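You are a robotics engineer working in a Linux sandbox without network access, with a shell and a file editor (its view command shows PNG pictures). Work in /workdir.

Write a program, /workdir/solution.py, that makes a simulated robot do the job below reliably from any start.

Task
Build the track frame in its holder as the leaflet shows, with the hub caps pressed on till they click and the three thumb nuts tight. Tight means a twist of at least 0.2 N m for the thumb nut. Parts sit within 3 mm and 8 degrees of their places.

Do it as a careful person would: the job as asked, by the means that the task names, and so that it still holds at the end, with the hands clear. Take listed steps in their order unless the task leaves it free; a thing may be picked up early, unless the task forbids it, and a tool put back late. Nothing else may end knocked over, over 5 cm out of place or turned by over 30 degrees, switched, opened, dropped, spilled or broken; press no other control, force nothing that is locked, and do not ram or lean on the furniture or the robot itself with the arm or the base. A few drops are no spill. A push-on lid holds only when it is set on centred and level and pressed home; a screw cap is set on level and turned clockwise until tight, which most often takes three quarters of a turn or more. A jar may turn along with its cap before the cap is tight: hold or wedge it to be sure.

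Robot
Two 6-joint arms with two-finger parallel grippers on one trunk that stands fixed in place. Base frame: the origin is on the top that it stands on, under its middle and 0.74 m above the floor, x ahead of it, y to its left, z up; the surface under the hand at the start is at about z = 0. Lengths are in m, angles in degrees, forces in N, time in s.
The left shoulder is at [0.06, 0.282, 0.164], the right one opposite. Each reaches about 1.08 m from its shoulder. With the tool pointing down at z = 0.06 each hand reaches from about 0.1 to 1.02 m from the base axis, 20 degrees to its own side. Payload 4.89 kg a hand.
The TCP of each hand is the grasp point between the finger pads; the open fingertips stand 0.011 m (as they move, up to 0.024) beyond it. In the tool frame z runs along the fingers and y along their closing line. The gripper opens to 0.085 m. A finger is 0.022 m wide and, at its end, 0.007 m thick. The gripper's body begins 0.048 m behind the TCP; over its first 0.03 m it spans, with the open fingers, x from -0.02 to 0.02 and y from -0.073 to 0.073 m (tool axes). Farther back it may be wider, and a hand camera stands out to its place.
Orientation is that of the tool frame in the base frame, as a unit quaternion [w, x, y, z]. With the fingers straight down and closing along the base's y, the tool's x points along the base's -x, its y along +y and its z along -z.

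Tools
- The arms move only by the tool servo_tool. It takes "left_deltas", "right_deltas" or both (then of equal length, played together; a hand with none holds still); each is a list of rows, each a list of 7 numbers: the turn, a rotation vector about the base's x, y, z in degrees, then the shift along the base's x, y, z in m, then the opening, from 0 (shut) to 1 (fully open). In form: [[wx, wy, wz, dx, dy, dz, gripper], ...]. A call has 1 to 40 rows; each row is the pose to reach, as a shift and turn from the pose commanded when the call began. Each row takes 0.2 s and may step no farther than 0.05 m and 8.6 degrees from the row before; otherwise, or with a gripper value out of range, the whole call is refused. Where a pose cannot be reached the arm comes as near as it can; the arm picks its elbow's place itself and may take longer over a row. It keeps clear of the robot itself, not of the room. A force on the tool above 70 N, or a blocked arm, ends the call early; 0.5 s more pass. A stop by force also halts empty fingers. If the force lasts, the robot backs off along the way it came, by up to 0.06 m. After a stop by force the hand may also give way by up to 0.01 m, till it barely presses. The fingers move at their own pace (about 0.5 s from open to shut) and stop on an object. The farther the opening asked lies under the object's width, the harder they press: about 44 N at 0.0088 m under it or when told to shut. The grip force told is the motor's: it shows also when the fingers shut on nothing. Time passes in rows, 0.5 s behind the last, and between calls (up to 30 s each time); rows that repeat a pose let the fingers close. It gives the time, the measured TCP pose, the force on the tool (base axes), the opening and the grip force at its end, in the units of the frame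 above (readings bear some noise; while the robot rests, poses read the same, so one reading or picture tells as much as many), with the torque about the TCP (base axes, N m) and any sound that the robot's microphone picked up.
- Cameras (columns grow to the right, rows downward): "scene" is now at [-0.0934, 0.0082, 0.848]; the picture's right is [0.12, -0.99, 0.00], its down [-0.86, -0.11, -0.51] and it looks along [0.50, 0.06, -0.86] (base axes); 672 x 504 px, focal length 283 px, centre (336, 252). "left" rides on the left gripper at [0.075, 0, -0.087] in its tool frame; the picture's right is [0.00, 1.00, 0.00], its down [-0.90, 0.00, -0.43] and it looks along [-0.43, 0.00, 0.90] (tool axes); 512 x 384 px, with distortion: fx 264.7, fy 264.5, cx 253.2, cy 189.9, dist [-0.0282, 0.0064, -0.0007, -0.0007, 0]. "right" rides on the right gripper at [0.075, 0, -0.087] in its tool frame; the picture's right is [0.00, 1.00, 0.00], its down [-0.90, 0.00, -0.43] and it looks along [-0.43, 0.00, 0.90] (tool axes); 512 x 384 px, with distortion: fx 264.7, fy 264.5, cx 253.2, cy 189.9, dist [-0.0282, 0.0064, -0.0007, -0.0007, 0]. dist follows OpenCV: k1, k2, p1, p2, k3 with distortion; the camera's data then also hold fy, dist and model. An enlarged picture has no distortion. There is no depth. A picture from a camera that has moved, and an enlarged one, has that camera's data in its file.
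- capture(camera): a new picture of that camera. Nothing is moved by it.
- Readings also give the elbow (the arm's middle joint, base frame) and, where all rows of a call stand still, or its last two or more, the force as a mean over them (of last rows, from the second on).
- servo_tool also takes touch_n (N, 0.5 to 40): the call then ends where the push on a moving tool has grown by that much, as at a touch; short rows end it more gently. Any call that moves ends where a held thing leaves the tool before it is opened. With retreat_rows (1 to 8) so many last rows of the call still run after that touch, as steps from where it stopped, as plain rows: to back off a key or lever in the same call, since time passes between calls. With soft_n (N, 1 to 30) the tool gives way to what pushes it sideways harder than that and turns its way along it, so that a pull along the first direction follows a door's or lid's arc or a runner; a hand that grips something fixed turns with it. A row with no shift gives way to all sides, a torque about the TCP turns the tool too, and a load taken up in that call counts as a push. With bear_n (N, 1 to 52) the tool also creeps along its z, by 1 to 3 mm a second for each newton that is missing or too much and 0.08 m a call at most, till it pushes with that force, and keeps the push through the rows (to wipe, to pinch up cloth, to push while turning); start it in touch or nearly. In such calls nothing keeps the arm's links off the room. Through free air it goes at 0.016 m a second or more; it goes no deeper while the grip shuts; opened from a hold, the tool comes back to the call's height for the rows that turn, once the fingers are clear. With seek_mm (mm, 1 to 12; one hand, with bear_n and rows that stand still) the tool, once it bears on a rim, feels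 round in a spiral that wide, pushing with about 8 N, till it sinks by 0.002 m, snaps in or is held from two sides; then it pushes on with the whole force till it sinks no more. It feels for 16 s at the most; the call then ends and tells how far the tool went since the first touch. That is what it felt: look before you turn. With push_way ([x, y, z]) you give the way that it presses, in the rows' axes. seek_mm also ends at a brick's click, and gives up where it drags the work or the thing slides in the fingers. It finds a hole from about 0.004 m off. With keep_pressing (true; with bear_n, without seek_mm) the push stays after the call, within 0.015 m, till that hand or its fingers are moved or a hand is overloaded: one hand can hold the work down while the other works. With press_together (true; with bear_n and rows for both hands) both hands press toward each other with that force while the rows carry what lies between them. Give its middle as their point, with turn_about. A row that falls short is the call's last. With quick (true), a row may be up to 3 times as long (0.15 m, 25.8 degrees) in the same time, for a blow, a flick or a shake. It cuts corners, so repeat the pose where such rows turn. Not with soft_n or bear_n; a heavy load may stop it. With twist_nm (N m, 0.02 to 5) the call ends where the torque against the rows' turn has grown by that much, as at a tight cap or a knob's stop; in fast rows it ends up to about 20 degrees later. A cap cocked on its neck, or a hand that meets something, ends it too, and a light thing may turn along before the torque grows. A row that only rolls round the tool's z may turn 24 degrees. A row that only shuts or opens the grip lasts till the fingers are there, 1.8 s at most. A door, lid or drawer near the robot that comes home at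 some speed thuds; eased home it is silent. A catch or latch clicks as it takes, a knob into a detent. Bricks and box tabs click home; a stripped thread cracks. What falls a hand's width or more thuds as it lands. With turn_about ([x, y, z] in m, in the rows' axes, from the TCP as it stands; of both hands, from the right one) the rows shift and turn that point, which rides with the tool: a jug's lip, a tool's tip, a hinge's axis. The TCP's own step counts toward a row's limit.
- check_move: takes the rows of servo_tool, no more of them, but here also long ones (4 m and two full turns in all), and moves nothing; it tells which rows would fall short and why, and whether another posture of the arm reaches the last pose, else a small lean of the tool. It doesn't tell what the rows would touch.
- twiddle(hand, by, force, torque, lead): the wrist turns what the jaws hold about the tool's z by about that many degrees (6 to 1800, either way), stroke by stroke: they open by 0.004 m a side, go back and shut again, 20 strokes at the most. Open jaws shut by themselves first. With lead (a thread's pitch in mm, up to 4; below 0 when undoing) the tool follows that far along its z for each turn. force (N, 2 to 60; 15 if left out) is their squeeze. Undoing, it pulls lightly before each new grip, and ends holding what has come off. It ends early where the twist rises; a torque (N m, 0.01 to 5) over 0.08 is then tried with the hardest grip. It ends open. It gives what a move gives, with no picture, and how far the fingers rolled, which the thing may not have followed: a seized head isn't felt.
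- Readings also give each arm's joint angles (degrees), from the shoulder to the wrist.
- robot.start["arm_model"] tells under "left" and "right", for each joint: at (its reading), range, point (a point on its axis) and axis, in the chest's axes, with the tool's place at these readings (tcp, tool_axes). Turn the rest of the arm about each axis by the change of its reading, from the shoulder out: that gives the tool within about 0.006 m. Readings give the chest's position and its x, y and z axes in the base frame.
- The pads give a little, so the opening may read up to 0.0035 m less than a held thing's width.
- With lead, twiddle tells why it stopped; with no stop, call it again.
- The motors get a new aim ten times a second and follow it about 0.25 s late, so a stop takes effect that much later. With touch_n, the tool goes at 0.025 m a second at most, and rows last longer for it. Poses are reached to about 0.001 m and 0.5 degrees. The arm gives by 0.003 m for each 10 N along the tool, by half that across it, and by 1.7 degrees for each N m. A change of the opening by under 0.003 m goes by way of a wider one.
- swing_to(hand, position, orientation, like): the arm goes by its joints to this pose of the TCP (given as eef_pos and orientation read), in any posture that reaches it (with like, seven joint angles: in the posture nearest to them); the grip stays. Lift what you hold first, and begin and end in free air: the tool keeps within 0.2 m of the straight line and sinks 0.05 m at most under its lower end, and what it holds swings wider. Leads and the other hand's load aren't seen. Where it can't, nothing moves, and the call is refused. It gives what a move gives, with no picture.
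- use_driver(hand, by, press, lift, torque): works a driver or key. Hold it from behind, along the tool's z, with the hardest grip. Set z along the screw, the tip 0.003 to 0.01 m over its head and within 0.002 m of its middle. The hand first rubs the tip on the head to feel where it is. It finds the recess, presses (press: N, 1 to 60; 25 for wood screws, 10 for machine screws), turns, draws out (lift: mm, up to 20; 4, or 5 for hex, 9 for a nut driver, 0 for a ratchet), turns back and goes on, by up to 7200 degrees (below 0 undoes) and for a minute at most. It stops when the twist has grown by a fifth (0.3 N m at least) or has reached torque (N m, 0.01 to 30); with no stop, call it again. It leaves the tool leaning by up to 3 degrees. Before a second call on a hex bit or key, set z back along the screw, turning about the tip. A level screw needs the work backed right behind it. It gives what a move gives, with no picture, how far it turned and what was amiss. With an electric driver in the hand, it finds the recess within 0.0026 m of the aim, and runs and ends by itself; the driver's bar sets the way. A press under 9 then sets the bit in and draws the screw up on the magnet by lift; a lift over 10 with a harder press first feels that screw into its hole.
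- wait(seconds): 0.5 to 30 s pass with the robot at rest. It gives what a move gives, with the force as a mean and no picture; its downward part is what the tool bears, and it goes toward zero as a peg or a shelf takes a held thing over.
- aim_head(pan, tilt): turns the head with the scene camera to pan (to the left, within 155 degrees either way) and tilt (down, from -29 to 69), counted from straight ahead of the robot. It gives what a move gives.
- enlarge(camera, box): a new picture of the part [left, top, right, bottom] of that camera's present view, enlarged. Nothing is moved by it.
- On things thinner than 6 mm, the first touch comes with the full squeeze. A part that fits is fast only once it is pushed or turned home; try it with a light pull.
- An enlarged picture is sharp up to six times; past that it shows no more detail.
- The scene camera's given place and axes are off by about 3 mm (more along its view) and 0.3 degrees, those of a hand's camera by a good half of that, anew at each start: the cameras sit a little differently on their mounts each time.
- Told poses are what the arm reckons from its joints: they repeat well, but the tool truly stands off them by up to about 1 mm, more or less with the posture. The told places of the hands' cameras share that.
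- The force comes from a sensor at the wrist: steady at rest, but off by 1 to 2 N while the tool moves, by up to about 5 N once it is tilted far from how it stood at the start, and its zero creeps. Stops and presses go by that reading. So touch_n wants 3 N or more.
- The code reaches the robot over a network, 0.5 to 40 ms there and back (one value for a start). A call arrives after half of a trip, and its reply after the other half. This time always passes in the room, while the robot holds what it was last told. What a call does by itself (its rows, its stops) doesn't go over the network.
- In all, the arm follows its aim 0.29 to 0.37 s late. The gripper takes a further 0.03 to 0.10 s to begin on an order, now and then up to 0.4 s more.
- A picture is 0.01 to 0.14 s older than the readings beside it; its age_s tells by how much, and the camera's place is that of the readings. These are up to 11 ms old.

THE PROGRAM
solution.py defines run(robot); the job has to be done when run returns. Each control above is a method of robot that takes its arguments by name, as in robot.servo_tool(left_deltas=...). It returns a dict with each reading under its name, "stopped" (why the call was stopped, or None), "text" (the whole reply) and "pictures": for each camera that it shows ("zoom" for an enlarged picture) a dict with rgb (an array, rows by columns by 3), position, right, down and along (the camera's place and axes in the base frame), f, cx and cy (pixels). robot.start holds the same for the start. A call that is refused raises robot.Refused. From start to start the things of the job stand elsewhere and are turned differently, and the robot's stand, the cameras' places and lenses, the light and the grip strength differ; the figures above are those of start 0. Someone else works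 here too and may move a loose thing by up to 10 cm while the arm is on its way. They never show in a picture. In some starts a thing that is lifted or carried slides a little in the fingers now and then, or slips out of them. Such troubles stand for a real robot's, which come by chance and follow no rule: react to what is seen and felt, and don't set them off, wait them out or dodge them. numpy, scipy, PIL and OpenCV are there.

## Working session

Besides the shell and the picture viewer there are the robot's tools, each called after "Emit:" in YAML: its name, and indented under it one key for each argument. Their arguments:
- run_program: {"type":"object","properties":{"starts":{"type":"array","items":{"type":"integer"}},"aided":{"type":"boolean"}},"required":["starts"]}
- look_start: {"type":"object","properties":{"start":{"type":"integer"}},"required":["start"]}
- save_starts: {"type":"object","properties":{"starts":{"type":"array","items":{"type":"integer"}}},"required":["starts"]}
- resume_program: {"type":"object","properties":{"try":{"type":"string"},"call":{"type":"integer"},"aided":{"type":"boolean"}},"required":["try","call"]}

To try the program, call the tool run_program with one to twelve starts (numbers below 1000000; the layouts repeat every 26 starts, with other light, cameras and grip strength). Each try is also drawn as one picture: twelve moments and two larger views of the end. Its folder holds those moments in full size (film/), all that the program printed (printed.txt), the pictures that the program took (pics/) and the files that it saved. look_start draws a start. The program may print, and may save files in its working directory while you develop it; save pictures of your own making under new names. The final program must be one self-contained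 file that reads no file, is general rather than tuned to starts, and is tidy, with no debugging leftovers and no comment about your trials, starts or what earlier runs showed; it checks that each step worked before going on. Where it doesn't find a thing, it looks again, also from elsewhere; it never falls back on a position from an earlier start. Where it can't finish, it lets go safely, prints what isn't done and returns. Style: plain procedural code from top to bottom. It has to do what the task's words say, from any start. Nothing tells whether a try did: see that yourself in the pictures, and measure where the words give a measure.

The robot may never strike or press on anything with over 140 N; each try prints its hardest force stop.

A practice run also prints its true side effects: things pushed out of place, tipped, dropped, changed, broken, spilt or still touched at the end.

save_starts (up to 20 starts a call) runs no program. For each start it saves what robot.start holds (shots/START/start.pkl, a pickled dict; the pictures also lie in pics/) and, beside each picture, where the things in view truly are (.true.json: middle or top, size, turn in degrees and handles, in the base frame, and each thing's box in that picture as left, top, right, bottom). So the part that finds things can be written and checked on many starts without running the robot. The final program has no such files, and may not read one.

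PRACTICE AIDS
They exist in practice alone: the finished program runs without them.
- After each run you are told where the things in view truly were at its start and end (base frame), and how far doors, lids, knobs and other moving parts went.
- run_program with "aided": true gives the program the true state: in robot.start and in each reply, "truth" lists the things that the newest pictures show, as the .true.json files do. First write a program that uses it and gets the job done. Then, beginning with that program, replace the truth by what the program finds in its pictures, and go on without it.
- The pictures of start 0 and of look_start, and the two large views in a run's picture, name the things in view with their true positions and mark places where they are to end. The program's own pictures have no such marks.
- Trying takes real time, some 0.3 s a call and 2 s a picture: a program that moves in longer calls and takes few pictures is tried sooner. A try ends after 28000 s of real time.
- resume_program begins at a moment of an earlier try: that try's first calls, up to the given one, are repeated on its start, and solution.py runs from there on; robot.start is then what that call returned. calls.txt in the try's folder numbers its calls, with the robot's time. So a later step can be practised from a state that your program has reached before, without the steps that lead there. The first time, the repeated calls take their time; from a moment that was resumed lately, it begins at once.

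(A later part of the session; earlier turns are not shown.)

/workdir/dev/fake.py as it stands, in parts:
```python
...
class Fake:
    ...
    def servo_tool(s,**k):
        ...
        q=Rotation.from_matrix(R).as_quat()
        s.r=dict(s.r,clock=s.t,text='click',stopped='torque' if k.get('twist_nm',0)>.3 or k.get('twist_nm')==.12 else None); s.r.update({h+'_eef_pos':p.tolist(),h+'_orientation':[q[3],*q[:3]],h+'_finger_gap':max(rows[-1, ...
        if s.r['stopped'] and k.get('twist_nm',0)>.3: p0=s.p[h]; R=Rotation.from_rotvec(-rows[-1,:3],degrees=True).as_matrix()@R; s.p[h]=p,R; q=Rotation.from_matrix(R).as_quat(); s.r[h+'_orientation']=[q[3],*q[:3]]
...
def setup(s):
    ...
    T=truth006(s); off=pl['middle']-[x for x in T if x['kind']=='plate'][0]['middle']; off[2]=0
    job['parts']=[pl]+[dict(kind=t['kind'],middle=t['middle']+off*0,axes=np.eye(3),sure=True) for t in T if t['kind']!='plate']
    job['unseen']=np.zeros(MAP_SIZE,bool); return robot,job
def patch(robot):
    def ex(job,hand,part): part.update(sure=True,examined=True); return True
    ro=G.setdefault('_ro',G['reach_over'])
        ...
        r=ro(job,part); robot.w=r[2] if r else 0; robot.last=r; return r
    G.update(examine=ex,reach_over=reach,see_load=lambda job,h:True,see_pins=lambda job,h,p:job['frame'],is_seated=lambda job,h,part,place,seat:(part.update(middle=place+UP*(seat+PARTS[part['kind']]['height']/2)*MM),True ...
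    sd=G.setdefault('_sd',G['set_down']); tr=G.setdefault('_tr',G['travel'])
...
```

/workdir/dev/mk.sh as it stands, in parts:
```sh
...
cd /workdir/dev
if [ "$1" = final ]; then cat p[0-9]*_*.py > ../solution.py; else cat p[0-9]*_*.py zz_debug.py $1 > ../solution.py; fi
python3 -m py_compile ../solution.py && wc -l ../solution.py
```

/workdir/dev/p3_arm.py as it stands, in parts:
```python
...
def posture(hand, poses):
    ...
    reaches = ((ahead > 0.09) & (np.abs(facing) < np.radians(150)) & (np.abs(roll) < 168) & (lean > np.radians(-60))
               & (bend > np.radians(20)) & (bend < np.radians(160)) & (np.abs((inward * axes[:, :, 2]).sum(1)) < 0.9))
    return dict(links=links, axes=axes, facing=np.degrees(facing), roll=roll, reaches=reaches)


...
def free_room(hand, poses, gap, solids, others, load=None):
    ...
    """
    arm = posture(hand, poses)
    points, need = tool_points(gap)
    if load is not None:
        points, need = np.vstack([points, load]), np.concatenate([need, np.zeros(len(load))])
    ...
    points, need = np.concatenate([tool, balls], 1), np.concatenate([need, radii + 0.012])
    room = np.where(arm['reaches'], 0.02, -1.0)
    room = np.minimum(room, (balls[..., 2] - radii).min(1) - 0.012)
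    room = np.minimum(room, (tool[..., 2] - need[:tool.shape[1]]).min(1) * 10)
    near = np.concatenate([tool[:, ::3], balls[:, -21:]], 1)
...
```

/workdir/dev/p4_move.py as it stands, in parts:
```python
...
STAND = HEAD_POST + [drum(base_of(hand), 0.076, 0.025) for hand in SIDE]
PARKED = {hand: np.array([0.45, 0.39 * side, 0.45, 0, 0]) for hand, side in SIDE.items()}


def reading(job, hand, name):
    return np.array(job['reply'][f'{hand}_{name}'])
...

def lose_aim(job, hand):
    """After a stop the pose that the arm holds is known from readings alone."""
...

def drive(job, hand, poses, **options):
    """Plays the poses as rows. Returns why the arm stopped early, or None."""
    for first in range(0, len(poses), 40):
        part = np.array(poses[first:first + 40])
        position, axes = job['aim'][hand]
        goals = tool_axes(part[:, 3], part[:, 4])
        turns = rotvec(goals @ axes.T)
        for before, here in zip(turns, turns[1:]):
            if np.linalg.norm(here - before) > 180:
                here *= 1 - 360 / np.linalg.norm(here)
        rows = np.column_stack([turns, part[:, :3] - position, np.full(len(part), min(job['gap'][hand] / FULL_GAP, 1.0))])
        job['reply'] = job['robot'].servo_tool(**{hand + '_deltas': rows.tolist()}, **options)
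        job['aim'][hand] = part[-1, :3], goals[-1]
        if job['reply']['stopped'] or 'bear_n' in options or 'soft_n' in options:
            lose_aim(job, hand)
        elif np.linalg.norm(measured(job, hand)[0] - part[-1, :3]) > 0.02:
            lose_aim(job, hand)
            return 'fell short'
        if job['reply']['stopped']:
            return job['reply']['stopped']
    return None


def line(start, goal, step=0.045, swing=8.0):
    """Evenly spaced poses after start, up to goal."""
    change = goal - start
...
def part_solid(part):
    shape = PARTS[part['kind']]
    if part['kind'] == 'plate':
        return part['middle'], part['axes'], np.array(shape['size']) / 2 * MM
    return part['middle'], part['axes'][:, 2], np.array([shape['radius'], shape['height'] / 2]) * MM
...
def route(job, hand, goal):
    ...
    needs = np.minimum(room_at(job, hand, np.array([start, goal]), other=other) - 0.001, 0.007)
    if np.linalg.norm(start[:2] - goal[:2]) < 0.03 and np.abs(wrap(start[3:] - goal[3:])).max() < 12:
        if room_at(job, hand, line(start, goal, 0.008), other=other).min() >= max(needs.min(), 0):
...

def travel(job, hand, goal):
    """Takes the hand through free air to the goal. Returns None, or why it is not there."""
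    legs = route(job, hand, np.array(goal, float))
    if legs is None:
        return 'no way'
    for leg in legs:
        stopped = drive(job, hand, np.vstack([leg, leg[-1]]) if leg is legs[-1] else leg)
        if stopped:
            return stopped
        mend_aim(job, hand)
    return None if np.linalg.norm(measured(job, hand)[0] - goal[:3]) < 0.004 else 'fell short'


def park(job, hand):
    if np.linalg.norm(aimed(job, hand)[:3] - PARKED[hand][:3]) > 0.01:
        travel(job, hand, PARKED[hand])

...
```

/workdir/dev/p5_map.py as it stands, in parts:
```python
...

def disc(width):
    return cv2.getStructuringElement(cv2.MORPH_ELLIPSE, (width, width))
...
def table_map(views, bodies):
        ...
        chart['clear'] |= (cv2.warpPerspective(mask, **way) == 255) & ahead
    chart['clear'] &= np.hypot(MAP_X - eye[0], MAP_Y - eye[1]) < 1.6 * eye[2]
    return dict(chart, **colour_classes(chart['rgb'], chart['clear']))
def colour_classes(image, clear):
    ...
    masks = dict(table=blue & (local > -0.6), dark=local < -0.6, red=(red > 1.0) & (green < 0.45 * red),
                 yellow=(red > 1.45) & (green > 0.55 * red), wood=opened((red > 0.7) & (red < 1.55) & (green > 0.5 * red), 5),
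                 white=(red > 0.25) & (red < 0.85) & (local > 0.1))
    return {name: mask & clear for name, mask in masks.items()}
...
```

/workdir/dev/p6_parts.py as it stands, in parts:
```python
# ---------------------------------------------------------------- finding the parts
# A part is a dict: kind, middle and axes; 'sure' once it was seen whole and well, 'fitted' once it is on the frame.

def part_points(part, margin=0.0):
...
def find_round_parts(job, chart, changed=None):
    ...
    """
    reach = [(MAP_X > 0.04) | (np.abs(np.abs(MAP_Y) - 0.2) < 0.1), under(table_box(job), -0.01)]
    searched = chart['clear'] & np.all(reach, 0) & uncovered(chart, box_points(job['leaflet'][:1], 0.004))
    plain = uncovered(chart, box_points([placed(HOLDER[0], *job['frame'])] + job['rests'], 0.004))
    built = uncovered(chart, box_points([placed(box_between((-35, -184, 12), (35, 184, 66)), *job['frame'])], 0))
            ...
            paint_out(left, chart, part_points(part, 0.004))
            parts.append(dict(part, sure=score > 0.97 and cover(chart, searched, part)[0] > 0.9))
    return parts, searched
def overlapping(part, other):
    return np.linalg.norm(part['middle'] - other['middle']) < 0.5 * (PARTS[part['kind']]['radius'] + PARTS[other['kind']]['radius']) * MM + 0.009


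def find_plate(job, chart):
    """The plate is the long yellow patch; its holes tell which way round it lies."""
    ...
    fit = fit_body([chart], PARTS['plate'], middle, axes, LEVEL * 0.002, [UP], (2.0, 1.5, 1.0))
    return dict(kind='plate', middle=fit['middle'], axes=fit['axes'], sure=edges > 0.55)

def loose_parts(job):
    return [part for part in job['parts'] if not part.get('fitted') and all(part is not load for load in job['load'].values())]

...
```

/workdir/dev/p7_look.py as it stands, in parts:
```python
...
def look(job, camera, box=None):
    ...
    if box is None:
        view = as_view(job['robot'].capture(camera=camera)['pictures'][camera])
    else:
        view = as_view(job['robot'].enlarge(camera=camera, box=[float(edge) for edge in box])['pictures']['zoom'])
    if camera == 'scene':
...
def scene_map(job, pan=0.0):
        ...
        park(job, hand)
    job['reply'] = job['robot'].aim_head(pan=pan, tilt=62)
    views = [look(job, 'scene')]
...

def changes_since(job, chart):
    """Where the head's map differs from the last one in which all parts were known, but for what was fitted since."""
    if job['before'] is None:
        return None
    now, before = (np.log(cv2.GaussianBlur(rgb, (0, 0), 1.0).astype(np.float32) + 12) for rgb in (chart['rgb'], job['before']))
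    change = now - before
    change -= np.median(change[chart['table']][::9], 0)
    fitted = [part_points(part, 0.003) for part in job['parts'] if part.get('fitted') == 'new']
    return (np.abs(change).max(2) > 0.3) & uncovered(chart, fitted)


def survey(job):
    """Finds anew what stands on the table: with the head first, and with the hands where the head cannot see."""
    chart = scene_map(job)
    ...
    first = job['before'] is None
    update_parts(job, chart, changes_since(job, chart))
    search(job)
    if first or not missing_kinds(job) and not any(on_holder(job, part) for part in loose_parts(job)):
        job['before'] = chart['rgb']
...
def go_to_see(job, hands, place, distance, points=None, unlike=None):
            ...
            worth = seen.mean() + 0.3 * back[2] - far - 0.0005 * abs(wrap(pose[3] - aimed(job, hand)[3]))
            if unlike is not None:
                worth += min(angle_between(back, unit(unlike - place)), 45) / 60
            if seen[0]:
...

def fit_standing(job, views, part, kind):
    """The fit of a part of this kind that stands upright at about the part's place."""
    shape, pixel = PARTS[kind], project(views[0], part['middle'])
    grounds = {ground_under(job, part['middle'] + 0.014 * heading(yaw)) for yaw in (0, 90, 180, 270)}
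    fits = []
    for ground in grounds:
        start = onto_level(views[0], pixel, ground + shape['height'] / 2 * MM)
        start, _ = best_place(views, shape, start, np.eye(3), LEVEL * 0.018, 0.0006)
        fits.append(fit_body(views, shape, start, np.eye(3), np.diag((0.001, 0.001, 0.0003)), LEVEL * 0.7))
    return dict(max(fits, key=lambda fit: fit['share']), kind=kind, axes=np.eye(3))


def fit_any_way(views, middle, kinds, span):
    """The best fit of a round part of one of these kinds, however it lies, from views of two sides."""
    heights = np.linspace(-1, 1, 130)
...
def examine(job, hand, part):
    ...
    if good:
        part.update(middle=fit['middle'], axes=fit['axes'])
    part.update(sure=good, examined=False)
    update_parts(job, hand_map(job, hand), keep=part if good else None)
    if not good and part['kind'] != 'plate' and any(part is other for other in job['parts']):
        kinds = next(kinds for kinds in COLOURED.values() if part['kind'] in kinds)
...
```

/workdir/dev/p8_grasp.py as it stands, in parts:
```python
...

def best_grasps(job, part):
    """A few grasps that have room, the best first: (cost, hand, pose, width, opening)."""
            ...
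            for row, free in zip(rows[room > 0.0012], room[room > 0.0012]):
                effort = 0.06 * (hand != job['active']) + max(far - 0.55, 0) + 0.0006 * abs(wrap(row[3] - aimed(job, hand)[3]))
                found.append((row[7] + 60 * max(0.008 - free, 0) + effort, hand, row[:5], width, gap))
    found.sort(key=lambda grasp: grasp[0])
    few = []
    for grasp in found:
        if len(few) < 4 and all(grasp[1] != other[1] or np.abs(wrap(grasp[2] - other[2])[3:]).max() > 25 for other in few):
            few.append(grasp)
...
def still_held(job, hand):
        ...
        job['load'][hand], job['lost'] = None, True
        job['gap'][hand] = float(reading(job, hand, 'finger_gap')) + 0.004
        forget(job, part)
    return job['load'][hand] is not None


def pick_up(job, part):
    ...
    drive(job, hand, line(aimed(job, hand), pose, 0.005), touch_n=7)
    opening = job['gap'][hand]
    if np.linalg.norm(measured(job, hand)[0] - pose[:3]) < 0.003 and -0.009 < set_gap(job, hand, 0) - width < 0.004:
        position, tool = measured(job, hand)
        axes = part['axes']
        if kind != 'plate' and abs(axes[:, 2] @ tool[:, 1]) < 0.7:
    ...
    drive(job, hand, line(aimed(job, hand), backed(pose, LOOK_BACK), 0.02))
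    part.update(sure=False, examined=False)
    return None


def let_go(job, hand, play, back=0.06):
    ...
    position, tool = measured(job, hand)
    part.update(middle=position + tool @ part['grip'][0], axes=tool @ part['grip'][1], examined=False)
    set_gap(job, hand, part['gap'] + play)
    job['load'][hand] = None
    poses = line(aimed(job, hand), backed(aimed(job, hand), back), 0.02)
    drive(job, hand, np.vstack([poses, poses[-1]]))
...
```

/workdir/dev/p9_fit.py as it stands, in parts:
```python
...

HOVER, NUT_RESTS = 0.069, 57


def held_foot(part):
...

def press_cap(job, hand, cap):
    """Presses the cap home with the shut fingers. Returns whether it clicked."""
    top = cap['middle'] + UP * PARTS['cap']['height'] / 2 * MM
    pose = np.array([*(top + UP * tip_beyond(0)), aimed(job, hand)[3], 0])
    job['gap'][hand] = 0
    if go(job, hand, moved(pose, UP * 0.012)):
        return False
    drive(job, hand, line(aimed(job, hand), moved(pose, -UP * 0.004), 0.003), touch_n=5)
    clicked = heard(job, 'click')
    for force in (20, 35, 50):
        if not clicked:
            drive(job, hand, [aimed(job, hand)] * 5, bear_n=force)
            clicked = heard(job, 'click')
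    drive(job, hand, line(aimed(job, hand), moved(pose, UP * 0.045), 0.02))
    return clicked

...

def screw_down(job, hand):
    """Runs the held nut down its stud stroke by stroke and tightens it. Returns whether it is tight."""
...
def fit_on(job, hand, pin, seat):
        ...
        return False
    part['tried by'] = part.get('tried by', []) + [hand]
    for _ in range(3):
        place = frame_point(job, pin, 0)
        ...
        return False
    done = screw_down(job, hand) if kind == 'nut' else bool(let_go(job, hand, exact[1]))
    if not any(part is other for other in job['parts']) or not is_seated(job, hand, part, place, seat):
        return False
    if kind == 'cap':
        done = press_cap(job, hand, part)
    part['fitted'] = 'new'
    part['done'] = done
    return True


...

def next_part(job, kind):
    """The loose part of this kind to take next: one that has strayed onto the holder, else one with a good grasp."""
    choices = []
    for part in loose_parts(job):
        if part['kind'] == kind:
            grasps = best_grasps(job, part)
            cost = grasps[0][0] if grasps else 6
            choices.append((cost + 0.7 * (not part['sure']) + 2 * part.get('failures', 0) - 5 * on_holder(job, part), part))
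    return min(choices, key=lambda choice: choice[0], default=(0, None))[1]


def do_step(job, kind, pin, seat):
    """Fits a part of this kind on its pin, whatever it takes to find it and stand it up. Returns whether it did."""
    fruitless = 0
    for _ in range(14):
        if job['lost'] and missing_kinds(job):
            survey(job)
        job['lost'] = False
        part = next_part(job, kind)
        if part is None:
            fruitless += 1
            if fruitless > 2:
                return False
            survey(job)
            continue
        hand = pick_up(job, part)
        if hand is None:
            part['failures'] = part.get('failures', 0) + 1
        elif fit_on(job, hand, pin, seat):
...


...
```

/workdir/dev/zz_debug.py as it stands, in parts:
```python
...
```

```bash
cd /workdir/dev; mkdir -p old011 && cp p[0-9]*_*.py zz_debug.py old011/ && python3 - <<'E'
import re
def sub(f,a,b):
    s=open(f).read(); assert s.count(a)==1,(f,a[:50],s.count(a)); open(f,'w').write(s.replace(a,b))
def func(f,name,new):
    s=open(f).read(); m=re.search(r'^def %s\(.*?(?=^\n\n|\Z)'%name,s,re.S|re.M); assert m,name
    open(f,'w').write(s[:m.start()]+new.lstrip('\n')+s[m.end():])
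open('ed.py','w').write('''import re
def sub(f,a,b):
    s=open(f).read(); assert s.count(a)==1,(f,a[:60],s.count(a)); open(f,'w').write(s.replace(a,b))
def func(f,name,new):
    s=open(f).read(); m=re.search(r'^def %s\\(.*?(?=^\\n\\n|\\Z)'%name,s,re.S|re.M); assert m,name
    open(f,'w').write(s[:m.start()]+new.lstrip('\\n')+s[m.end():])
''')
# ---- arm
sub('p3_arm.py',"(bend < np.radians(160))","(bend < np.radians(157.5))")
sub('p3_arm.py',"""    arm = posture(hand, poses)
    points, need = tool_points(gap)
""","""    reaches = posture(hand, poses)['reaches']
    if not reaches.all():
        room = np.full(len(poses), -1.0)
        if reaches.any():
            room[reaches] = free_room(hand, poses[reaches], gap, solids, others, load)
        return room
    arm = posture(hand, poses)
    points, need = tool_points(gap)
""")
sub('p3_arm.py',"""    room = np.where(arm['reaches'], 0.02, -1.0)
    room = np.minimum(room, (balls[..., 2] - radii).min(1) - 0.012)
""","""    room = np.minimum(0.02, (balls[..., 2] - radii).min(1) - 0.012)
""")
# ---- moving
sub('p4_move.py',"""def reading(job, hand, name):""","""def call(job, tool, **arguments):
    \"\"\"Calls one of the robot's tools and notes what the microphone picked up.\"\"\"
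    reply = getattr(job['robot'], tool)(**arguments)
    job['sounds'] += str(reply.get('heard') or '')
    return reply


def reading(job, hand, name):""")
func('p4_move.py','drive','''
def drive(job, hand, poses, **options):
    """Plays the poses as rows. Returns why the arm stopped early, or None."""
    for first in range(0, len(poses), 40):
        some = np.array(poses[first:first + 40])
        position, axes = job['aim'][hand]
        goals = tool_axes(some[:, 3], some[:, 4])
        turns = rotvec(goals @ axes.T)
        for before, here in zip(turns, turns[1:]):
            if np.linalg.norm(here - before) > 180:
                here *= 1 - 360 / np.linalg.norm(here)
        rows = np.column_stack([turns, some[:, :3] - position, np.full(len(some), min(job['gap'][hand] / FULL_GAP, 1.0))])
        job['reply'] = call(job, 'servo_tool', **{hand + '_deltas': rows.tolist()}, **options)
        job['aim'][hand] = some[-1, :3], goals[-1]
        give = GIVE * reading(job, hand, 'force')
        if job['reply']['stopped']:
            lose_aim(job, hand)
            return job['reply']['stopped']
        if 'bear_n' in options:
            lose_aim(job, hand, give * UP)
        elif np.linalg.norm(measured(job, hand)[0] - some[-1, :3]) > 0.002 + np.linalg.norm(give):
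            lose_aim(job, hand)
            return 'fell short'
    return None
''')
func('p4_move.py','lose_aim','''
def lose_aim(job, hand, give=0.0):
    """After a stop the pose that the arm holds is known from readings alone."""
    position, axes = measured(job, hand)
    job['aim'][hand], job['readings'][hand] = (position - give, axes), 1
''')
sub('p4_move.py',"for hand, side in SIDE.items()}\n","for hand, side in SIDE.items()}\nGIVE = 0.0004  # m that the arm yields for each N\n")
func('p4_move.py','travel','''
def travel(job, hand, goal):
    """Takes the hand through free air to the goal. Returns None, or why it is not there."""
    for _ in range(2):
        legs, stopped = route(job, hand, np.array(goal, float)), None
        if legs is None:
            return 'no way'
        for leg in legs:
            stopped = drive(job, hand, np.vstack([leg, leg[-1]]) if leg is legs[-1] else leg)
            if stopped:
                break
            mend_aim(job, hand)
        if stopped != 'fell short':
            break
    return stopped
''')
sub('p4_move.py',"""    if np.linalg.norm(start[:2] - goal[:2]) < 0.03""","""    if needs[1] < -0.001:
        return None
    if np.linalg.norm(start[:2] - goal[:2]) < 0.03""")
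# ---- map
sub('p5_map.py',"< 1.6 * eye[2]","< 1.3 * eye[2]")
sub('p5_map.py',"""yellow=(red > 1.45) & (green > 0.55 * red), wood=opened((red > 0.7) & (red < 1.55) & (green > 0.5 * red), 5),
                 white=(red > 0.25) & (red < 0.85) & (local > 0.1))""","""yellow=(red > np.where(local < -0.9, 1.1, 1.45)) & (green > 0.55 * red),
                 wood=opened((red > 0.7) & (red < 1.55) & (green > 0.5 * red) & (local > -0.9), 5),
                 white=(red > 0.25) & (red < 0.85) & (local > 0.1))""")
# ---- parts
sub('p6_parts.py',"""# A part is a dict: kind, middle and axes; 'sure' once it was seen whole and well, 'fitted' once it is on the frame.
""","""# A part is a dict: kind, middle, axes and the score of its best sighting. It is 'sure' once it was seen whole and
# well, 'examined' once it was measured from close by and 'fitted' once it is on the frame.

WITHIN_REACH = (MAP_X > 0.04) | (np.abs(np.abs(MAP_Y) - 0.2) < 0.1)

""")
sub('p6_parts.py',"""    reach = [(MAP_X > 0.04) | (np.abs(np.abs(MAP_Y) - 0.2) < 0.1), under(table_box(job), -0.01)]
    searched = chart['clear'] & np.all(reach, 0) & uncovered(chart, box_points(job['leaflet'][:1], 0.004))
""","""    searched = chart['clear'] & WITHIN_REACH & under(table_box(job), -0.01)
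    searched &= uncovered(chart, box_points(job['leaflet'][:1], 0.004))
""")
sub('p6_parts.py',"parts.append(dict(part, sure=","parts.append(dict(part, score=score, examined=False, sure=")
sub('p6_parts.py',"""    return np.linalg.norm(part['middle'] - other['middle']) < 0.5 * (PARTS[part['kind']]['radius'] + PARTS[other['kind']]['radius']) * MM + 0.009
""","""    radii = PARTS[part['kind']]['radius'] + PARTS[other['kind']]['radius']
    return np.linalg.norm(part['middle'] - other['middle']) < (radii / 2 + 9) * MM
""")
func('p6_parts.py','update_parts','''
def loose_round_parts(job):
    return [part for part in loose_parts(job) if part['kind'] != 'plate']


def update_parts(job, chart, changed=None, keep=None):
    """Brings the list of parts up to what a map shows. A part that it misses is first doubted, then forgotten."""
    found, searched = find_round_parts(job, chart, changed)
    known = loose_round_parts(job)
    for part in (part for part in known if part is not keep):
        new = max((new for new in found if overlapping(part, new)), key=lambda new: new['score'], default=None)
        if new and (new['sure'], new['score']) > (part['sure'], part['score']):
            part.update(new)
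        elif not new and cover(chart, searched, part)[0] > 0.95:
            if not part['sure']:
                forget(job, part)
            part.update(sure=False, examined=False, score=0.8)
    for new in found:
        barren = not new['sure'] and any(np.linalg.norm(new['middle'] - place) < 0.014 for place in job['barren'])
        if not barren and not any(overlapping(part, new) for part in known):
            job['parts'].append(new)
    kept = []
    for part in sorted(loose_round_parts(job), key=lambda part: (part is not keep, not part['sure'], -part['score'])):
        if any(overlapping(part, other) and not (part['examined'] and apart(part, other)) for other in kept):
            forget(job, part)
        else:
            kept.append(part)
    job['unseen'] &= ~cv2.erode(searched.view(np.uint8), disc(31)).view(bool)
''')
sub('p6_parts.py',"def find_plate(job, chart):",'''def apart(part, other):
    return np.linalg.norm(part['middle'] - other['middle']) > 0.009


def find_plate(job, chart):''')
func('p6_parts.py','missing_kinds','''
def lacking(job, kind):
    """Whether fewer parts of this kind are known for sure than the leaflet asks for."""
    return sum(part['kind'] == kind and part['sure'] for part in job['parts']) < sum(step[0] == kind for step in STEPS)


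def used_up(job, kind):
    return sum(part['kind'] == kind and 'fitted' in part for part in job['parts']) == sum(step[0] == kind for step in STEPS)


def on_holder(job, part):
    return (np.abs((part['middle'] - job['frame'][0]) @ job['frame'][1])[:2] < HOLDER[0][2][:2]).all()
''')
sub('p6_parts.py',"if not part.get('fitted') and all(","if 'fitted' not in part and all(")
sub('p6_parts.py',"axes=fit['axes'], sure=edges > 0.55)","axes=fit['axes'], score=edges, sure=True, examined=False)")
# ---- looking
sub('p7_look.py',"job['robot'].capture(camera=camera)","call(job, 'capture', camera=camera)")
sub('p7_look.py',"job['robot'].enlarge(camera=camera,","call(job, 'enlarge', camera=camera,")
sub('p7_look.py',"job['robot'].aim_head(pan=pan, tilt=62)","call(job, 'aim_head', pan=pan, tilt=62)")
func('p7_look.py','changes_since','''
def changes_since(job, chart):
    """Where the head's map differs from the one that is kept for comparison, but for what was fitted since."""
    rgb, fitted = job['before']
    now, before = (np.log(cv2.GaussianBlur(image, (0, 0), 1.0).astype(np.float32) + 12) for image in (chart['rgb'], rgb))
    change = now - before
    change -= np.median(change[chart['table']][::9], 0)
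    since = [part_points(part, 0.003) for part in job['parts'] if part.get('fitted', 0) > fitted]
    return (np.abs(change).max(2) > 0.3) & uncovered(chart, since)
''')
func('p7_look.py','survey','''
def survey(job, keep=False):
    """Finds anew, with the head, what stands on the table. With keep, later surveys are compared with this one."""
    chart = scene_map(job)
    find_fixtures(job, chart)
    if not used_up(job, 'plate'):
        plate = find_plate(job, chart)
        job['parts'] = [part for part in job['parts'] if part['kind'] != 'plate'] + ([plate] if plate else [])
        if plate and not job['rests']:
            job['rests'] = [placed(box, plate['middle'], plate['axes']) for box in RESTS]
    job['unseen'] = under(table_box(job), -0.03) & WITHIN_REACH & (MAP_X > 0)
    job['unseen'] &= (np.hypot(MAP_X - 0.06, np.abs(MAP_Y) - 0.42) > 0.09) & ((MAP_X > 0.08) | (np.abs(MAP_Y) > 0.07))
    taken = [placed(HOLDER[0], *job['frame'])] + [part_solid(part) for part in job['parts'] if part['kind'] == 'plate']
    for box, margin in [(box, 0.016) for box in taken + job['rests']] + [(box, 0.062) for box in job['leaflet'][1:2]]:
        job['unseen'] &= ~under(box, margin)
    update_parts(job, chart, None if keep else changes_since(job, chart))
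    if keep:
        job['before'] = chart['rgb'], sum('fitted' in part for part in job['parts'])
    job['lost'] = False
''')
s=open('p7_look.py').read(); m=re.search(r'^def on_holder\(.*?\n\n\n',s,re.S|re.M); open('p7_look.py','w').write(s[:m.start()]+s[m.end():])
sub('p7_look.py',"""            if unlike is not None:
""","""            worth -= 0.25 * np.linalg.norm(place - base_of(hand))
            if unlike is not None:
""")
func('p7_look.py','search','''
def search(job, kind):
    """Looks with the hands, at doubtful parts and at what has not been seen, till no part of this kind is lacking."""
    from_frame = np.hypot(MAP_X - job['frame'][0][0], MAP_Y - job['frame'][0][1])
    for _ in range(24):
        if kind == 'plate' or not lacking(job, kind):
            break
        depth = cv2.distanceTransform(job['unseen'].view(np.uint8), cv2.DIST_L2, 5)
        doubts = [(part['score'] + 0.15 * (part['kind'] == kind) + 0.1 * (part['axes'][2, 2] > 0.9 or kind in job['dropped'])
                   + 0.3 * (on_holder(job, part) and kind in job['dropped']) - part['sure'], part)
                  for part in loose_round_parts(job) if not part['examined']
                  and (not part['sure'] or part['kind'] != kind and part['kind'] in alike(kind) and depth.max() < 6)]
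        worth, part = max(doubts, key=lambda doubt: doubt[0], default=(0, None))
        if part and (worth > 1.1 or depth.max() < 24):
            hand = go_to_see(job, SIDE, part['middle'], 0.19)
            part['examined'] = True
            if hand:
                examine(job, hand, part)
        elif depth.max() >= 6:
            spot = np.unravel_index((np.minimum(depth, 45) - 60 * from_frame - 99 * (depth < 5)).argmax(), MAP_SIZE)
            away = np.hypot(MAP_X - MAP_X[spot], MAP_Y - MAP_Y[spot])
            near = (job['unseen'] & (away < 0.25))[::20, ::20]
            points = np.column_stack([MAP_X[::20, ::20][near], MAP_Y[::20, ::20][near], np.full(near.sum(), MAP_Z)])
            hand = go_to_see(job, SIDE, np.array([MAP_X[spot], MAP_Y[spot], MAP_Z]), 0.27, points)
            if hand:
                update_parts(job, hand_map(job, hand, 2))
            job['unseen'] &= away > 0.035
        else:
            break
    for part in loose_round_parts(job):
        if on_holder(job, part) and not part['sure'] and part['kind'] != 'nut' and not lacking(job, kind):
            forget(job, part)
''')
sub('p5_map.py',"def disc(width):",'''def alike(kind):
    """The kinds that have this kind's colour."""
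    return next((kinds for kinds in COLOURED.values() if kind in kinds), [kind])


def disc(width):''')
func('p7_look.py','fit_standing','''
def fit_standing(job, views, part, kind):
    """The fit of a part of this kind that stands at about the part's place; one that was dropped may be head down."""
    shape, pixel = PARTS[kind], project(views[0], part['middle'])
    grounds = {ground_under(job, part['middle'] + 0.014 * heading(yaw)) for yaw in (0, 90, 180, 270)}
    ways = [np.eye(3)] + [DOWN] * (kind in job['dropped'] and not shape['either_way'])
    fits = []
    for ground, axes in ((ground, axes) for ground in grounds for axes in ways):
        start = onto_level(views[0], pixel, ground + shape['height'] / 2 * MM)
        start, _ = best_place(views, shape, start, axes, LEVEL * 0.018, 0.0006)
        fit = fit_body(views, shape, start, axes, np.diag((0.001, 0.001, 0.0003)), LEVEL * 0.7)
        fits.append(dict(fit, kind=kind, axes=axes))
    return max(fits, key=lambda fit: fit['share'])
''')
func('p7_look.py','examine','''
def colour_fits(chart, part):
    """Whether a part has the colour of its kind on a map."""
    shares = {colour: cover(chart, chart[colour], part)[0] for colour in ('red', 'yellow')}
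    return all(share > 0.1 if part['kind'] in COLOURED[colour] else share < 0.6 for colour, share in shares.items())


def identify(job, hand, part, chart):
    """The fit of whatever round part is at this part's place, or None. One that does not stand is seen from two sides."""
    radius = PARTS[part['kind']]['radius'] * MM + 0.024
    views = [look_at(job, hand, part['middle'], radius)]
    others = [kind for kind in PARTS if kind not in ('plate', part['kind']) and not used_up(job, kind)]
    for kinds in ([] if used_up(job, part['kind']) else [part['kind']], others):
        fits = [fit_standing(job, views, part, kind) for kind in kinds]
        fits = [fit for fit in fits if fit['share'] > (0.76 if kinds is others else 0.7) and fit['count'] > 60
                and colour_fits(chart, fit) and (kinds is not others or overlapping(fit, part))]
        if fits:
            return max(fits, key=lambda fit: fit['share'])
    if cover(chart, chart['table'] | chart['wood'], part)[0] > 0.9 and part['kind'] != 'sleeve':
        return None
    if go_to_see(job, [hand], part['middle'], 0.19, unlike=views[0]['eye']):
        views.append(look_at(job, hand, part['middle'], radius))
    kinds = [kind for kind in alike(part['kind']) if not used_up(job, kind) and (kind == part['kind'] or lacking(job, kind))]
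    fit = fit_any_way(views, part['middle'], kinds, 0.016) if kinds else None
    return fit if fit and fit['share'] > 0.55 and colour_fits(chart, fit) else None


def examine(job, hand, part):
    """Takes a close look at a loose part and at what stands round it. Returns whether the part is there."""
    chart = hand_map(job, hand)
    fit = fit_plate(job, hand, part) if part['kind'] == 'plate' else identify(job, hand, part, chart)
    there = fit is not None and fit['share'] > 0.5 and not any(
        'fitted' in other and other['kind'] == fit['kind'] and not apart(other, fit) for other in job['parts'])
    if there:
        part.update(kind=fit['kind'], middle=fit['middle'], axes=fit['axes'], score=2.0, sure=True, examined=True)
    else:
        dismiss(job, part)
    update_parts(job, chart, keep=part)
    return there
''')
sub('p6_parts.py',"def loose_round_parts(job):",'''def dismiss(job, part):
    """Forgets a part that is not where it seemed to be. If that was sure, someone has moved it."""
    forget(job, part)
    job['barren'].append(part['middle'])
    job['lost'] |= bool(part['sure'])


def loose_round_parts(job):''')
# ---- grasping
sub('p8_grasp.py',"""                effort = 0.06 * (hand != job['active']) + max(far - 0.55, 0) + 0.0006 * abs(wrap(row[3] - aimed(job, hand)[3]))
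""","""                effort = 0.06 * (hand != job['active']) + max(far - 0.55, 0) + 0.0006 * abs(wrap(row[3] - aimed(job, hand)[3]))
                effort += 0.4 * sum(alike_grasps((hand, row[:5]), failed) for failed in part.get('failed grasps', []))
""")
sub('p8_grasp.py',"""        if len(few) < 4 and all(grasp[1] != other[1] or np.abs(wrap(grasp[2] - other[2])[3:]).max() > 25 for other in few):""",
"""        if len(few) < 4 and not any(alike_grasps(grasp[1:3], other[1:3]) for other in few):""")
sub('p8_grasp.py',"def best_grasps(job, part):",'''def alike_grasps(one, other):
    """Whether two grasps (hand, pose) are much the same."""
    return one[0] == other[0] and np.abs(wrap(one[1] - other[1])[3:]).max() <= 25


def best_grasps(job, part):''')
sub('p8_grasp.py',"""        job['gap'][hand] = float(reading(job, hand, 'finger_gap')) + 0.004
        forget(job, part)
""","""        job['gap'][hand] = float(reading(job, hand, 'finger_gap')) + 0.004
        job['dropped'].add(part['kind'])
        job['barren'] = []
        forget(job, part)
""")
sub('p8_grasp.py',"""    opening = job['gap'][hand]
    if np.linalg.norm(measured(job, hand)[0] - pose[:3]) < 0.003 and -0.009 < set_gap(job, hand, 0) - width < 0.004:
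""","""    opening = job['gap'][hand]
    gap = set_gap(job, hand, 0) if np.linalg.norm(measured(job, hand)[0] - pose[:3]) < 0.003 else opening
    if 0.72 * width - 0.001 < gap < width + 0.004:
""")
sub('p8_grasp.py',"""    part.update(sure=False, examined=False)
    return None
""","""    part['failed grasps'] = part.get('failed grasps', []) + [(hand, pose)]
    part['misses'] = part.get('misses', 0) + (gap < 0.5 * width)
    if part['misses'] >= 3:
        dismiss(job, part)
    return None
""")
sub('p8_grasp.py',"""    part.update(middle=position + tool @ part['grip'][0], axes=tool @ part['grip'][1], examined=False)
    set_gap(job, hand, part['gap'] + play)
    job['load'][hand] = None
""","""    part.update(middle=position + tool @ part['grip'][0], axes=tool @ part['grip'][1], examined=False, score=0.8)
    job['gap'][hand], job['load'][hand] = part['gap'] + play, None
    drive(job, hand, [np.concatenate([position, aimed(job, hand)[3:]])] * 3)
""")
# ---- fitting
s=open('p9_fit.py').read(); m=re.search(r'^def heard\(.*?\n\n\n',s,re.S|re.M); open('p9_fit.py','w').write(s[:m.start()]+s[m.end():])
func('p9_fit.py','press_cap','''
def press_cap(job, hand, cap):
    """Presses the cap home with the shut fingers. Returns whether it has clicked."""
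    top = cap['middle'] + UP * PARTS['cap']['height'] / 2 * MM
    pose = np.array([*(top + UP * tip_beyond(0)), aimed(job, hand)[3], 0])
    job['gap'][hand] = 0
    if go(job, hand, moved(pose, UP * 0.012)) is None:
        drive(job, hand, line(aimed(job, hand), moved(pose, -UP * 0.004), 0.003), touch_n=5)
        for force in (20, 35, 50):
            drive(job, hand, [aimed(job, hand)] * 5, bear_n=force)
            if 'snap' in job['sounds'] or 'click' in job['sounds']:
                break
        drive(job, hand, line(aimed(job, hand), moved(pose, UP * 0.045), 0.02))
    return 'snap' in job['sounds'] or 'click' in job['sounds']
''')
func('p9_fit.py','screw_down','''
def wind_back(job, hand, start):
    """Opens the fingers round a nut and turns the hand back to where its strokes start."""
    set_gap(job, hand, 0.034)
    drive(job, hand, line(aimed(job, hand), np.array([*start[:3], aimed(job, hand)[3], 0])))
    back = (start[3] - aimed(job, hand)[3]) % 360
    if 5 < back < 340:
        drive(job, hand, rolled(aimed(job, hand), -back, 23))
    mend_aim(job, hand)


def firm_stroke(job, hand, idle):
    """Turns the firmly gripped nut bit by bit. Returns the twist that it bears at rest in the end."""
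    for _ in range(7):
        if drive(job, hand, rolled(aimed(job, hand), 40, 5, 0.0001), twist_nm=0.5):
            return SURELY_TIGHT if 'torque' in (job['reply']['stopped'] or '') else 0.0
        twist = reading(job, hand, 'moment')[2] - idle
        if twist >= SURELY_TIGHT:
            break
    return twist


def screw_down(job, hand):
    """Runs the held nut down its stud stroke by stroke and tightens it. Returns the twist that it bore in the end."""
    nut, foot, yaw = job['load'][hand], foot_now(job, hand), aimed(job, hand)[3]
    first = standing_at(nut, foot, yaw - np.linspace(8, 296, 37))
    drive(job, hand, moved(first, -UP * np.linspace(0.0003, 0.0012, 37)[:, None]), twist_nm=0.15)
    if not still_held(job, hand):
        return 0.0
    start = np.array([*foot_now(job, hand)[:2], NUT_RESTS * MM + tip_beyond(nut['gap']), yaw, 0])
    let_go(job, hand, 0.008, 0.0)
    snug, twists = False, [0.0]
    for _ in range(24):
        wind_back(job, hand, start)
        idle = reading(job, hand, 'moment')[2]
        if set_gap(job, hand, 0 if snug else 0.023) < 0.0235 + 0.001 * (not snug):
            break
        if snug:
            twists.append(firm_stroke(job, hand, idle))
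            snug = twists[-1] > 0.08
        else:
            snug = bool(drive(job, hand, rolled(aimed(job, hand), 299, 23, 0.0008), twist_nm=0.12))
        if twists[-1] >= SURELY_TIGHT or min(twists[-3:]) > TIGHT:
            break
    set_gap(job, hand, 0.036)
    drive(job, hand, np.vstack([line(aimed(job, hand), backed(aimed(job, hand), 0.05), 0.02), backed(aimed(job, hand), 0.05)]))
    return twists[-1]
''')
sub('p9_fit.py',"HOVER, NUT_RESTS = 0.069, 57\n","HOVER, NUT_RESTS = 0.069, 57\nTIGHT, SURELY_TIGHT = 0.22, 0.3\n")
sub('p9_fit.py',"""    done = screw_down(job, hand) if kind == 'nut' else bool(let_go(job, hand, exact[1]))
    if not any(part is other for other in job['parts']) or not is_seated(job, hand, part, place, seat):
        return False
    if kind == 'cap':
        done = press_cap(job, hand, part)
    part['fitted'] = 'new'
    part['done'] = done
    return True
""","""    if kind == 'nut':
        part['fast'] = screw_down(job, hand) > TIGHT
    else:
        let_go(job, hand, exact[1])
    if not any(part is other for other in job['parts']) or not is_seated(job, hand, part, place, seat):
        return False
    if kind == 'cap':
        part['fast'] = press_cap(job, hand, part)
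    part['fitted'] = 1 + sum('fitted' in other for other in job['parts'])
    return True
""")
sub('p9_fit.py',"""    part['tried by'] = part.get('tried by', []) + [hand]
""","""    part['tried by'], job['sounds'] = part.get('tried by', []) + [hand], ''
""")
sub('p9_fit.py',"""    part.update(middle=fit['middle'], axes=fit['axes'])
    return False
""","""    part.update(middle=fit['middle'], axes=fit['axes'])
    job['dropped'].add(part['kind'])
    return False
""")
func('p9_fit.py','next_part','''
def next_part(job, kind):
    """The loose part of this kind to take next: one that has strayed onto the holder, else the one that stands freest."""
    choices = []
    for part in (part for part in loose_parts(job) if part['kind'] == kind):
        solids = STAND + [part_solid(other) for other in loose_parts(job) if other is not part]
        room = min(from_solid(part['middle'], solid) for solid in solids)
        near = 0.4 * np.linalg.norm(part['middle'] - base_of(job['active']))
        cost = near + 20 * max(0.06 - room, 0) + (not part['sure']) + 2 * part.get('failures', 0) - 5 * on_holder(job, part)
        choices.append((cost, part))
    return min(choices, key=lambda choice: choice[0], default=(0, None))[1]


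def make_room(job, part):
    """Moves the nearest loose part, if there is one close by, away from a part that is hard to grasp."""
    gaps = [(from_solid(other['middle'], part_solid(part)) - PARTS[other['kind']]['radius'] * MM, other)
            for other in loose_round_parts(job) if other is not part]
    gap, other = min(gaps, key=lambda pair: pair[0], default=(1.0, None))
    hand = pick_up(job, other) if gap < 0.05 else None
    if hand:
        set_down(job, hand)
''')
func('p9_fit.py','do_step','''
def do_step(job, kind, pin, seat):
    """Fits a part of this kind on its pin, whatever it takes to find it and stand it up. Returns whether it did."""
    fruitless = 0
    for _ in range(16):
        if any(job['load'].values()) or fruitless > 2:
            break
        if job['lost'] and lacking(job, kind):
            survey(job)
        search(job, kind)
        part = next_part(job, kind)
        hand = part and pick_up(job, part)
        if part is None:
            job.update(lost=True, barren=[])
            fruitless += 1
        elif hand is None:
            part['failures'] = part.get('failures', 0) + 1
            if part['failures'] >= 2 and any(part is other for other in job['parts']):
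                make_room(job, part)
        elif fit_on(job, hand, pin, seat):
            return True
        elif job['load'][hand]:
            set_down(job, hand)
    return False
''')
sub('p9_fit.py',"rests=[], parts=[], before=None)","rests=[], parts=[], barren=[], dropped=set(), sounds='')")
sub('p9_fit.py',"""            survey(job)
            while left""","""            survey(job, keep=True)
            while left""")
sub('p9_fit.py',"""== 'plate':
                    survey(job)""","""== 'plate':
                    survey(job, keep=True)""")
sub('p9_fit.py',"if part.get('fitted') and not part['done']]","if 'fitted' in part and not part.get('fast', True)]")
# ---- debug
sub('zz_debug.py',"""            tail=r.get('text','').partition('head pan')[2][20:]
            if name=='servo_tool' and any(w in r.get('text','').lower() for w in ('sound','click','thud','crack','heard')): _say('SOUND',repr(tail[:200]),[x for x in r if not x.startswith(('left','right','chest'))])
""","""            if r.get('heard'): _say('SOUND',name,r['heard'])
""")
sub('zz_debug.py',"_wrap('survey',lambda r,job:'missing%s '%missing_kinds(job)+","def missing_kinds(job): return [k for k in PARTS if lacking(job,k)]\n_wrap('survey',lambda r,job,**k:'missing%s '%missing_kinds(job)+")
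sub('zz_debug.py',"_wrap('press_cap'","_wrap('examine',lambda r,job,hand,part:None if r else 'DISMISSED '+_p(part)); _wrap('firm_stroke',lambda r,*a:'%.2f'%r); _wrap('make_room',lambda r,*a:'')\n_wrap('press_cap'")
sub('zz_debug.py',"_nj=new_job","""def _dump(job,tag):
    import gzip
    j={k:v for k,v in job.items() if k not in('robot','before','lens','reply')}; j['reply']={k:v for k,v in job['reply'].items() if k!='pictures'}
    j['lens']={h:{k:(v if k!='rgb' else np.zeros_like(v)) for k,v in l.items() if k in('rgb','eye','axes','f','centre')} for h,l in job['lens'].items()}
    _JOBS[len(_REC),tag]=gzip.compress(pickle.dumps(j),1)
_JOBS={}
def _pre(name):
    f=globals()[name]
    def g(job,*a,**k):
        _dump(job,name); return f(job,*a,**k)
    globals()[name]=g
for _n in ('pick_up','fit_on','set_down','examine','survey'): _pre(_n)
_nj=new_job""")
sub('zz_debug.py',"pickle.dump((s,_REC),open('rec.pkl','wb'))","pickle.dump((s,_REC),open('rec.pkl','wb')); pickle.dump(_JOBS,open('jobs.pkl','wb'))")
E
./mk.sh; sed -i "s/examined=True); return True/examined=True); return True/; s/axes=np.eye(3),sure=True)/axes=np.eye(3),sure=True,score=1,examined=False)/; s/survey=lambda job:None/survey=lambda job:None,search=lambda job,kind:None/; s/text='click',/text='',heard='snap',/" fake.py; python3 fake.py 1 3 9 2>&1 | tail -12; cat /tmp/t8.py | head -30
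```

```text
1896 ../solution.py
1 [stage roller [0.28 0.44] tilt12][stage top roller [0.19 0.44] tilt35][stage cap [ 0.23 -0.25] tilt12]robot 505 cpu 20
3 [stage nut [ 0.21 -0.44] tilt-24]robot 476 cpu 24
9 FAIL ('cap', (0, 152), 45) [] robot 422 cpu 18
import sys; sys.path.insert(0,'/workdir/dev')
from sv import *
import time,json
for s in map(int,sys.argv[1:]):
    views,job=scene006(s); t=time.time(); job.update(leaflet=[],board=[],load={},unseen=np.ones(MAP_SIZE,bool))
    wide=lv(f'/workdir/runs/006_start{s}/pics/003_scene')
    chart=table_map([wide]+views,robot_bodies(job,.008))
    find_frame(job,chart); find_fixtures(job,chart); t1=time.time()
    pl=find_plate(job,chart); job['parts']=[pl]; job['rests']=[placed(b,pl['middle'],pl['axes']) for b in RESTS]
    update_parts(job,chart); parts=job['parts'][1:]
    T=truth006(s); tp=[x for x in T if x['kind']=='plate'][0]; off=tp['middle']-pl['middle']; off[2]=0
    print(s,((job['table']-job['frame'][0][:2])*1e3).round().ravel(),pl['sure'],end=' ')
    for p in parts:
        d=[np.linalg.norm((x['middle']-p['middle']-off)[:2]) for x in T]; k=int(np.argmin(d)); x=T[k]
        bad=d[k]>.011 or x['kind']!=p['kind'] or p['axes'][2,2]<.9
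        if d[k]<.02: x['seen']=True
        if bad or not p['sure']: print('|','BAD' if bad else 'ok',p['sure'],p['kind'],p['middle'][:2].round(2),'e%.2f'%(p['edges']),x['kind'],round(d[k]*1e3),end=' ')
    print('missed',len([1 for x in T if not x.get('seen') and x['kind']!='plate']))
```

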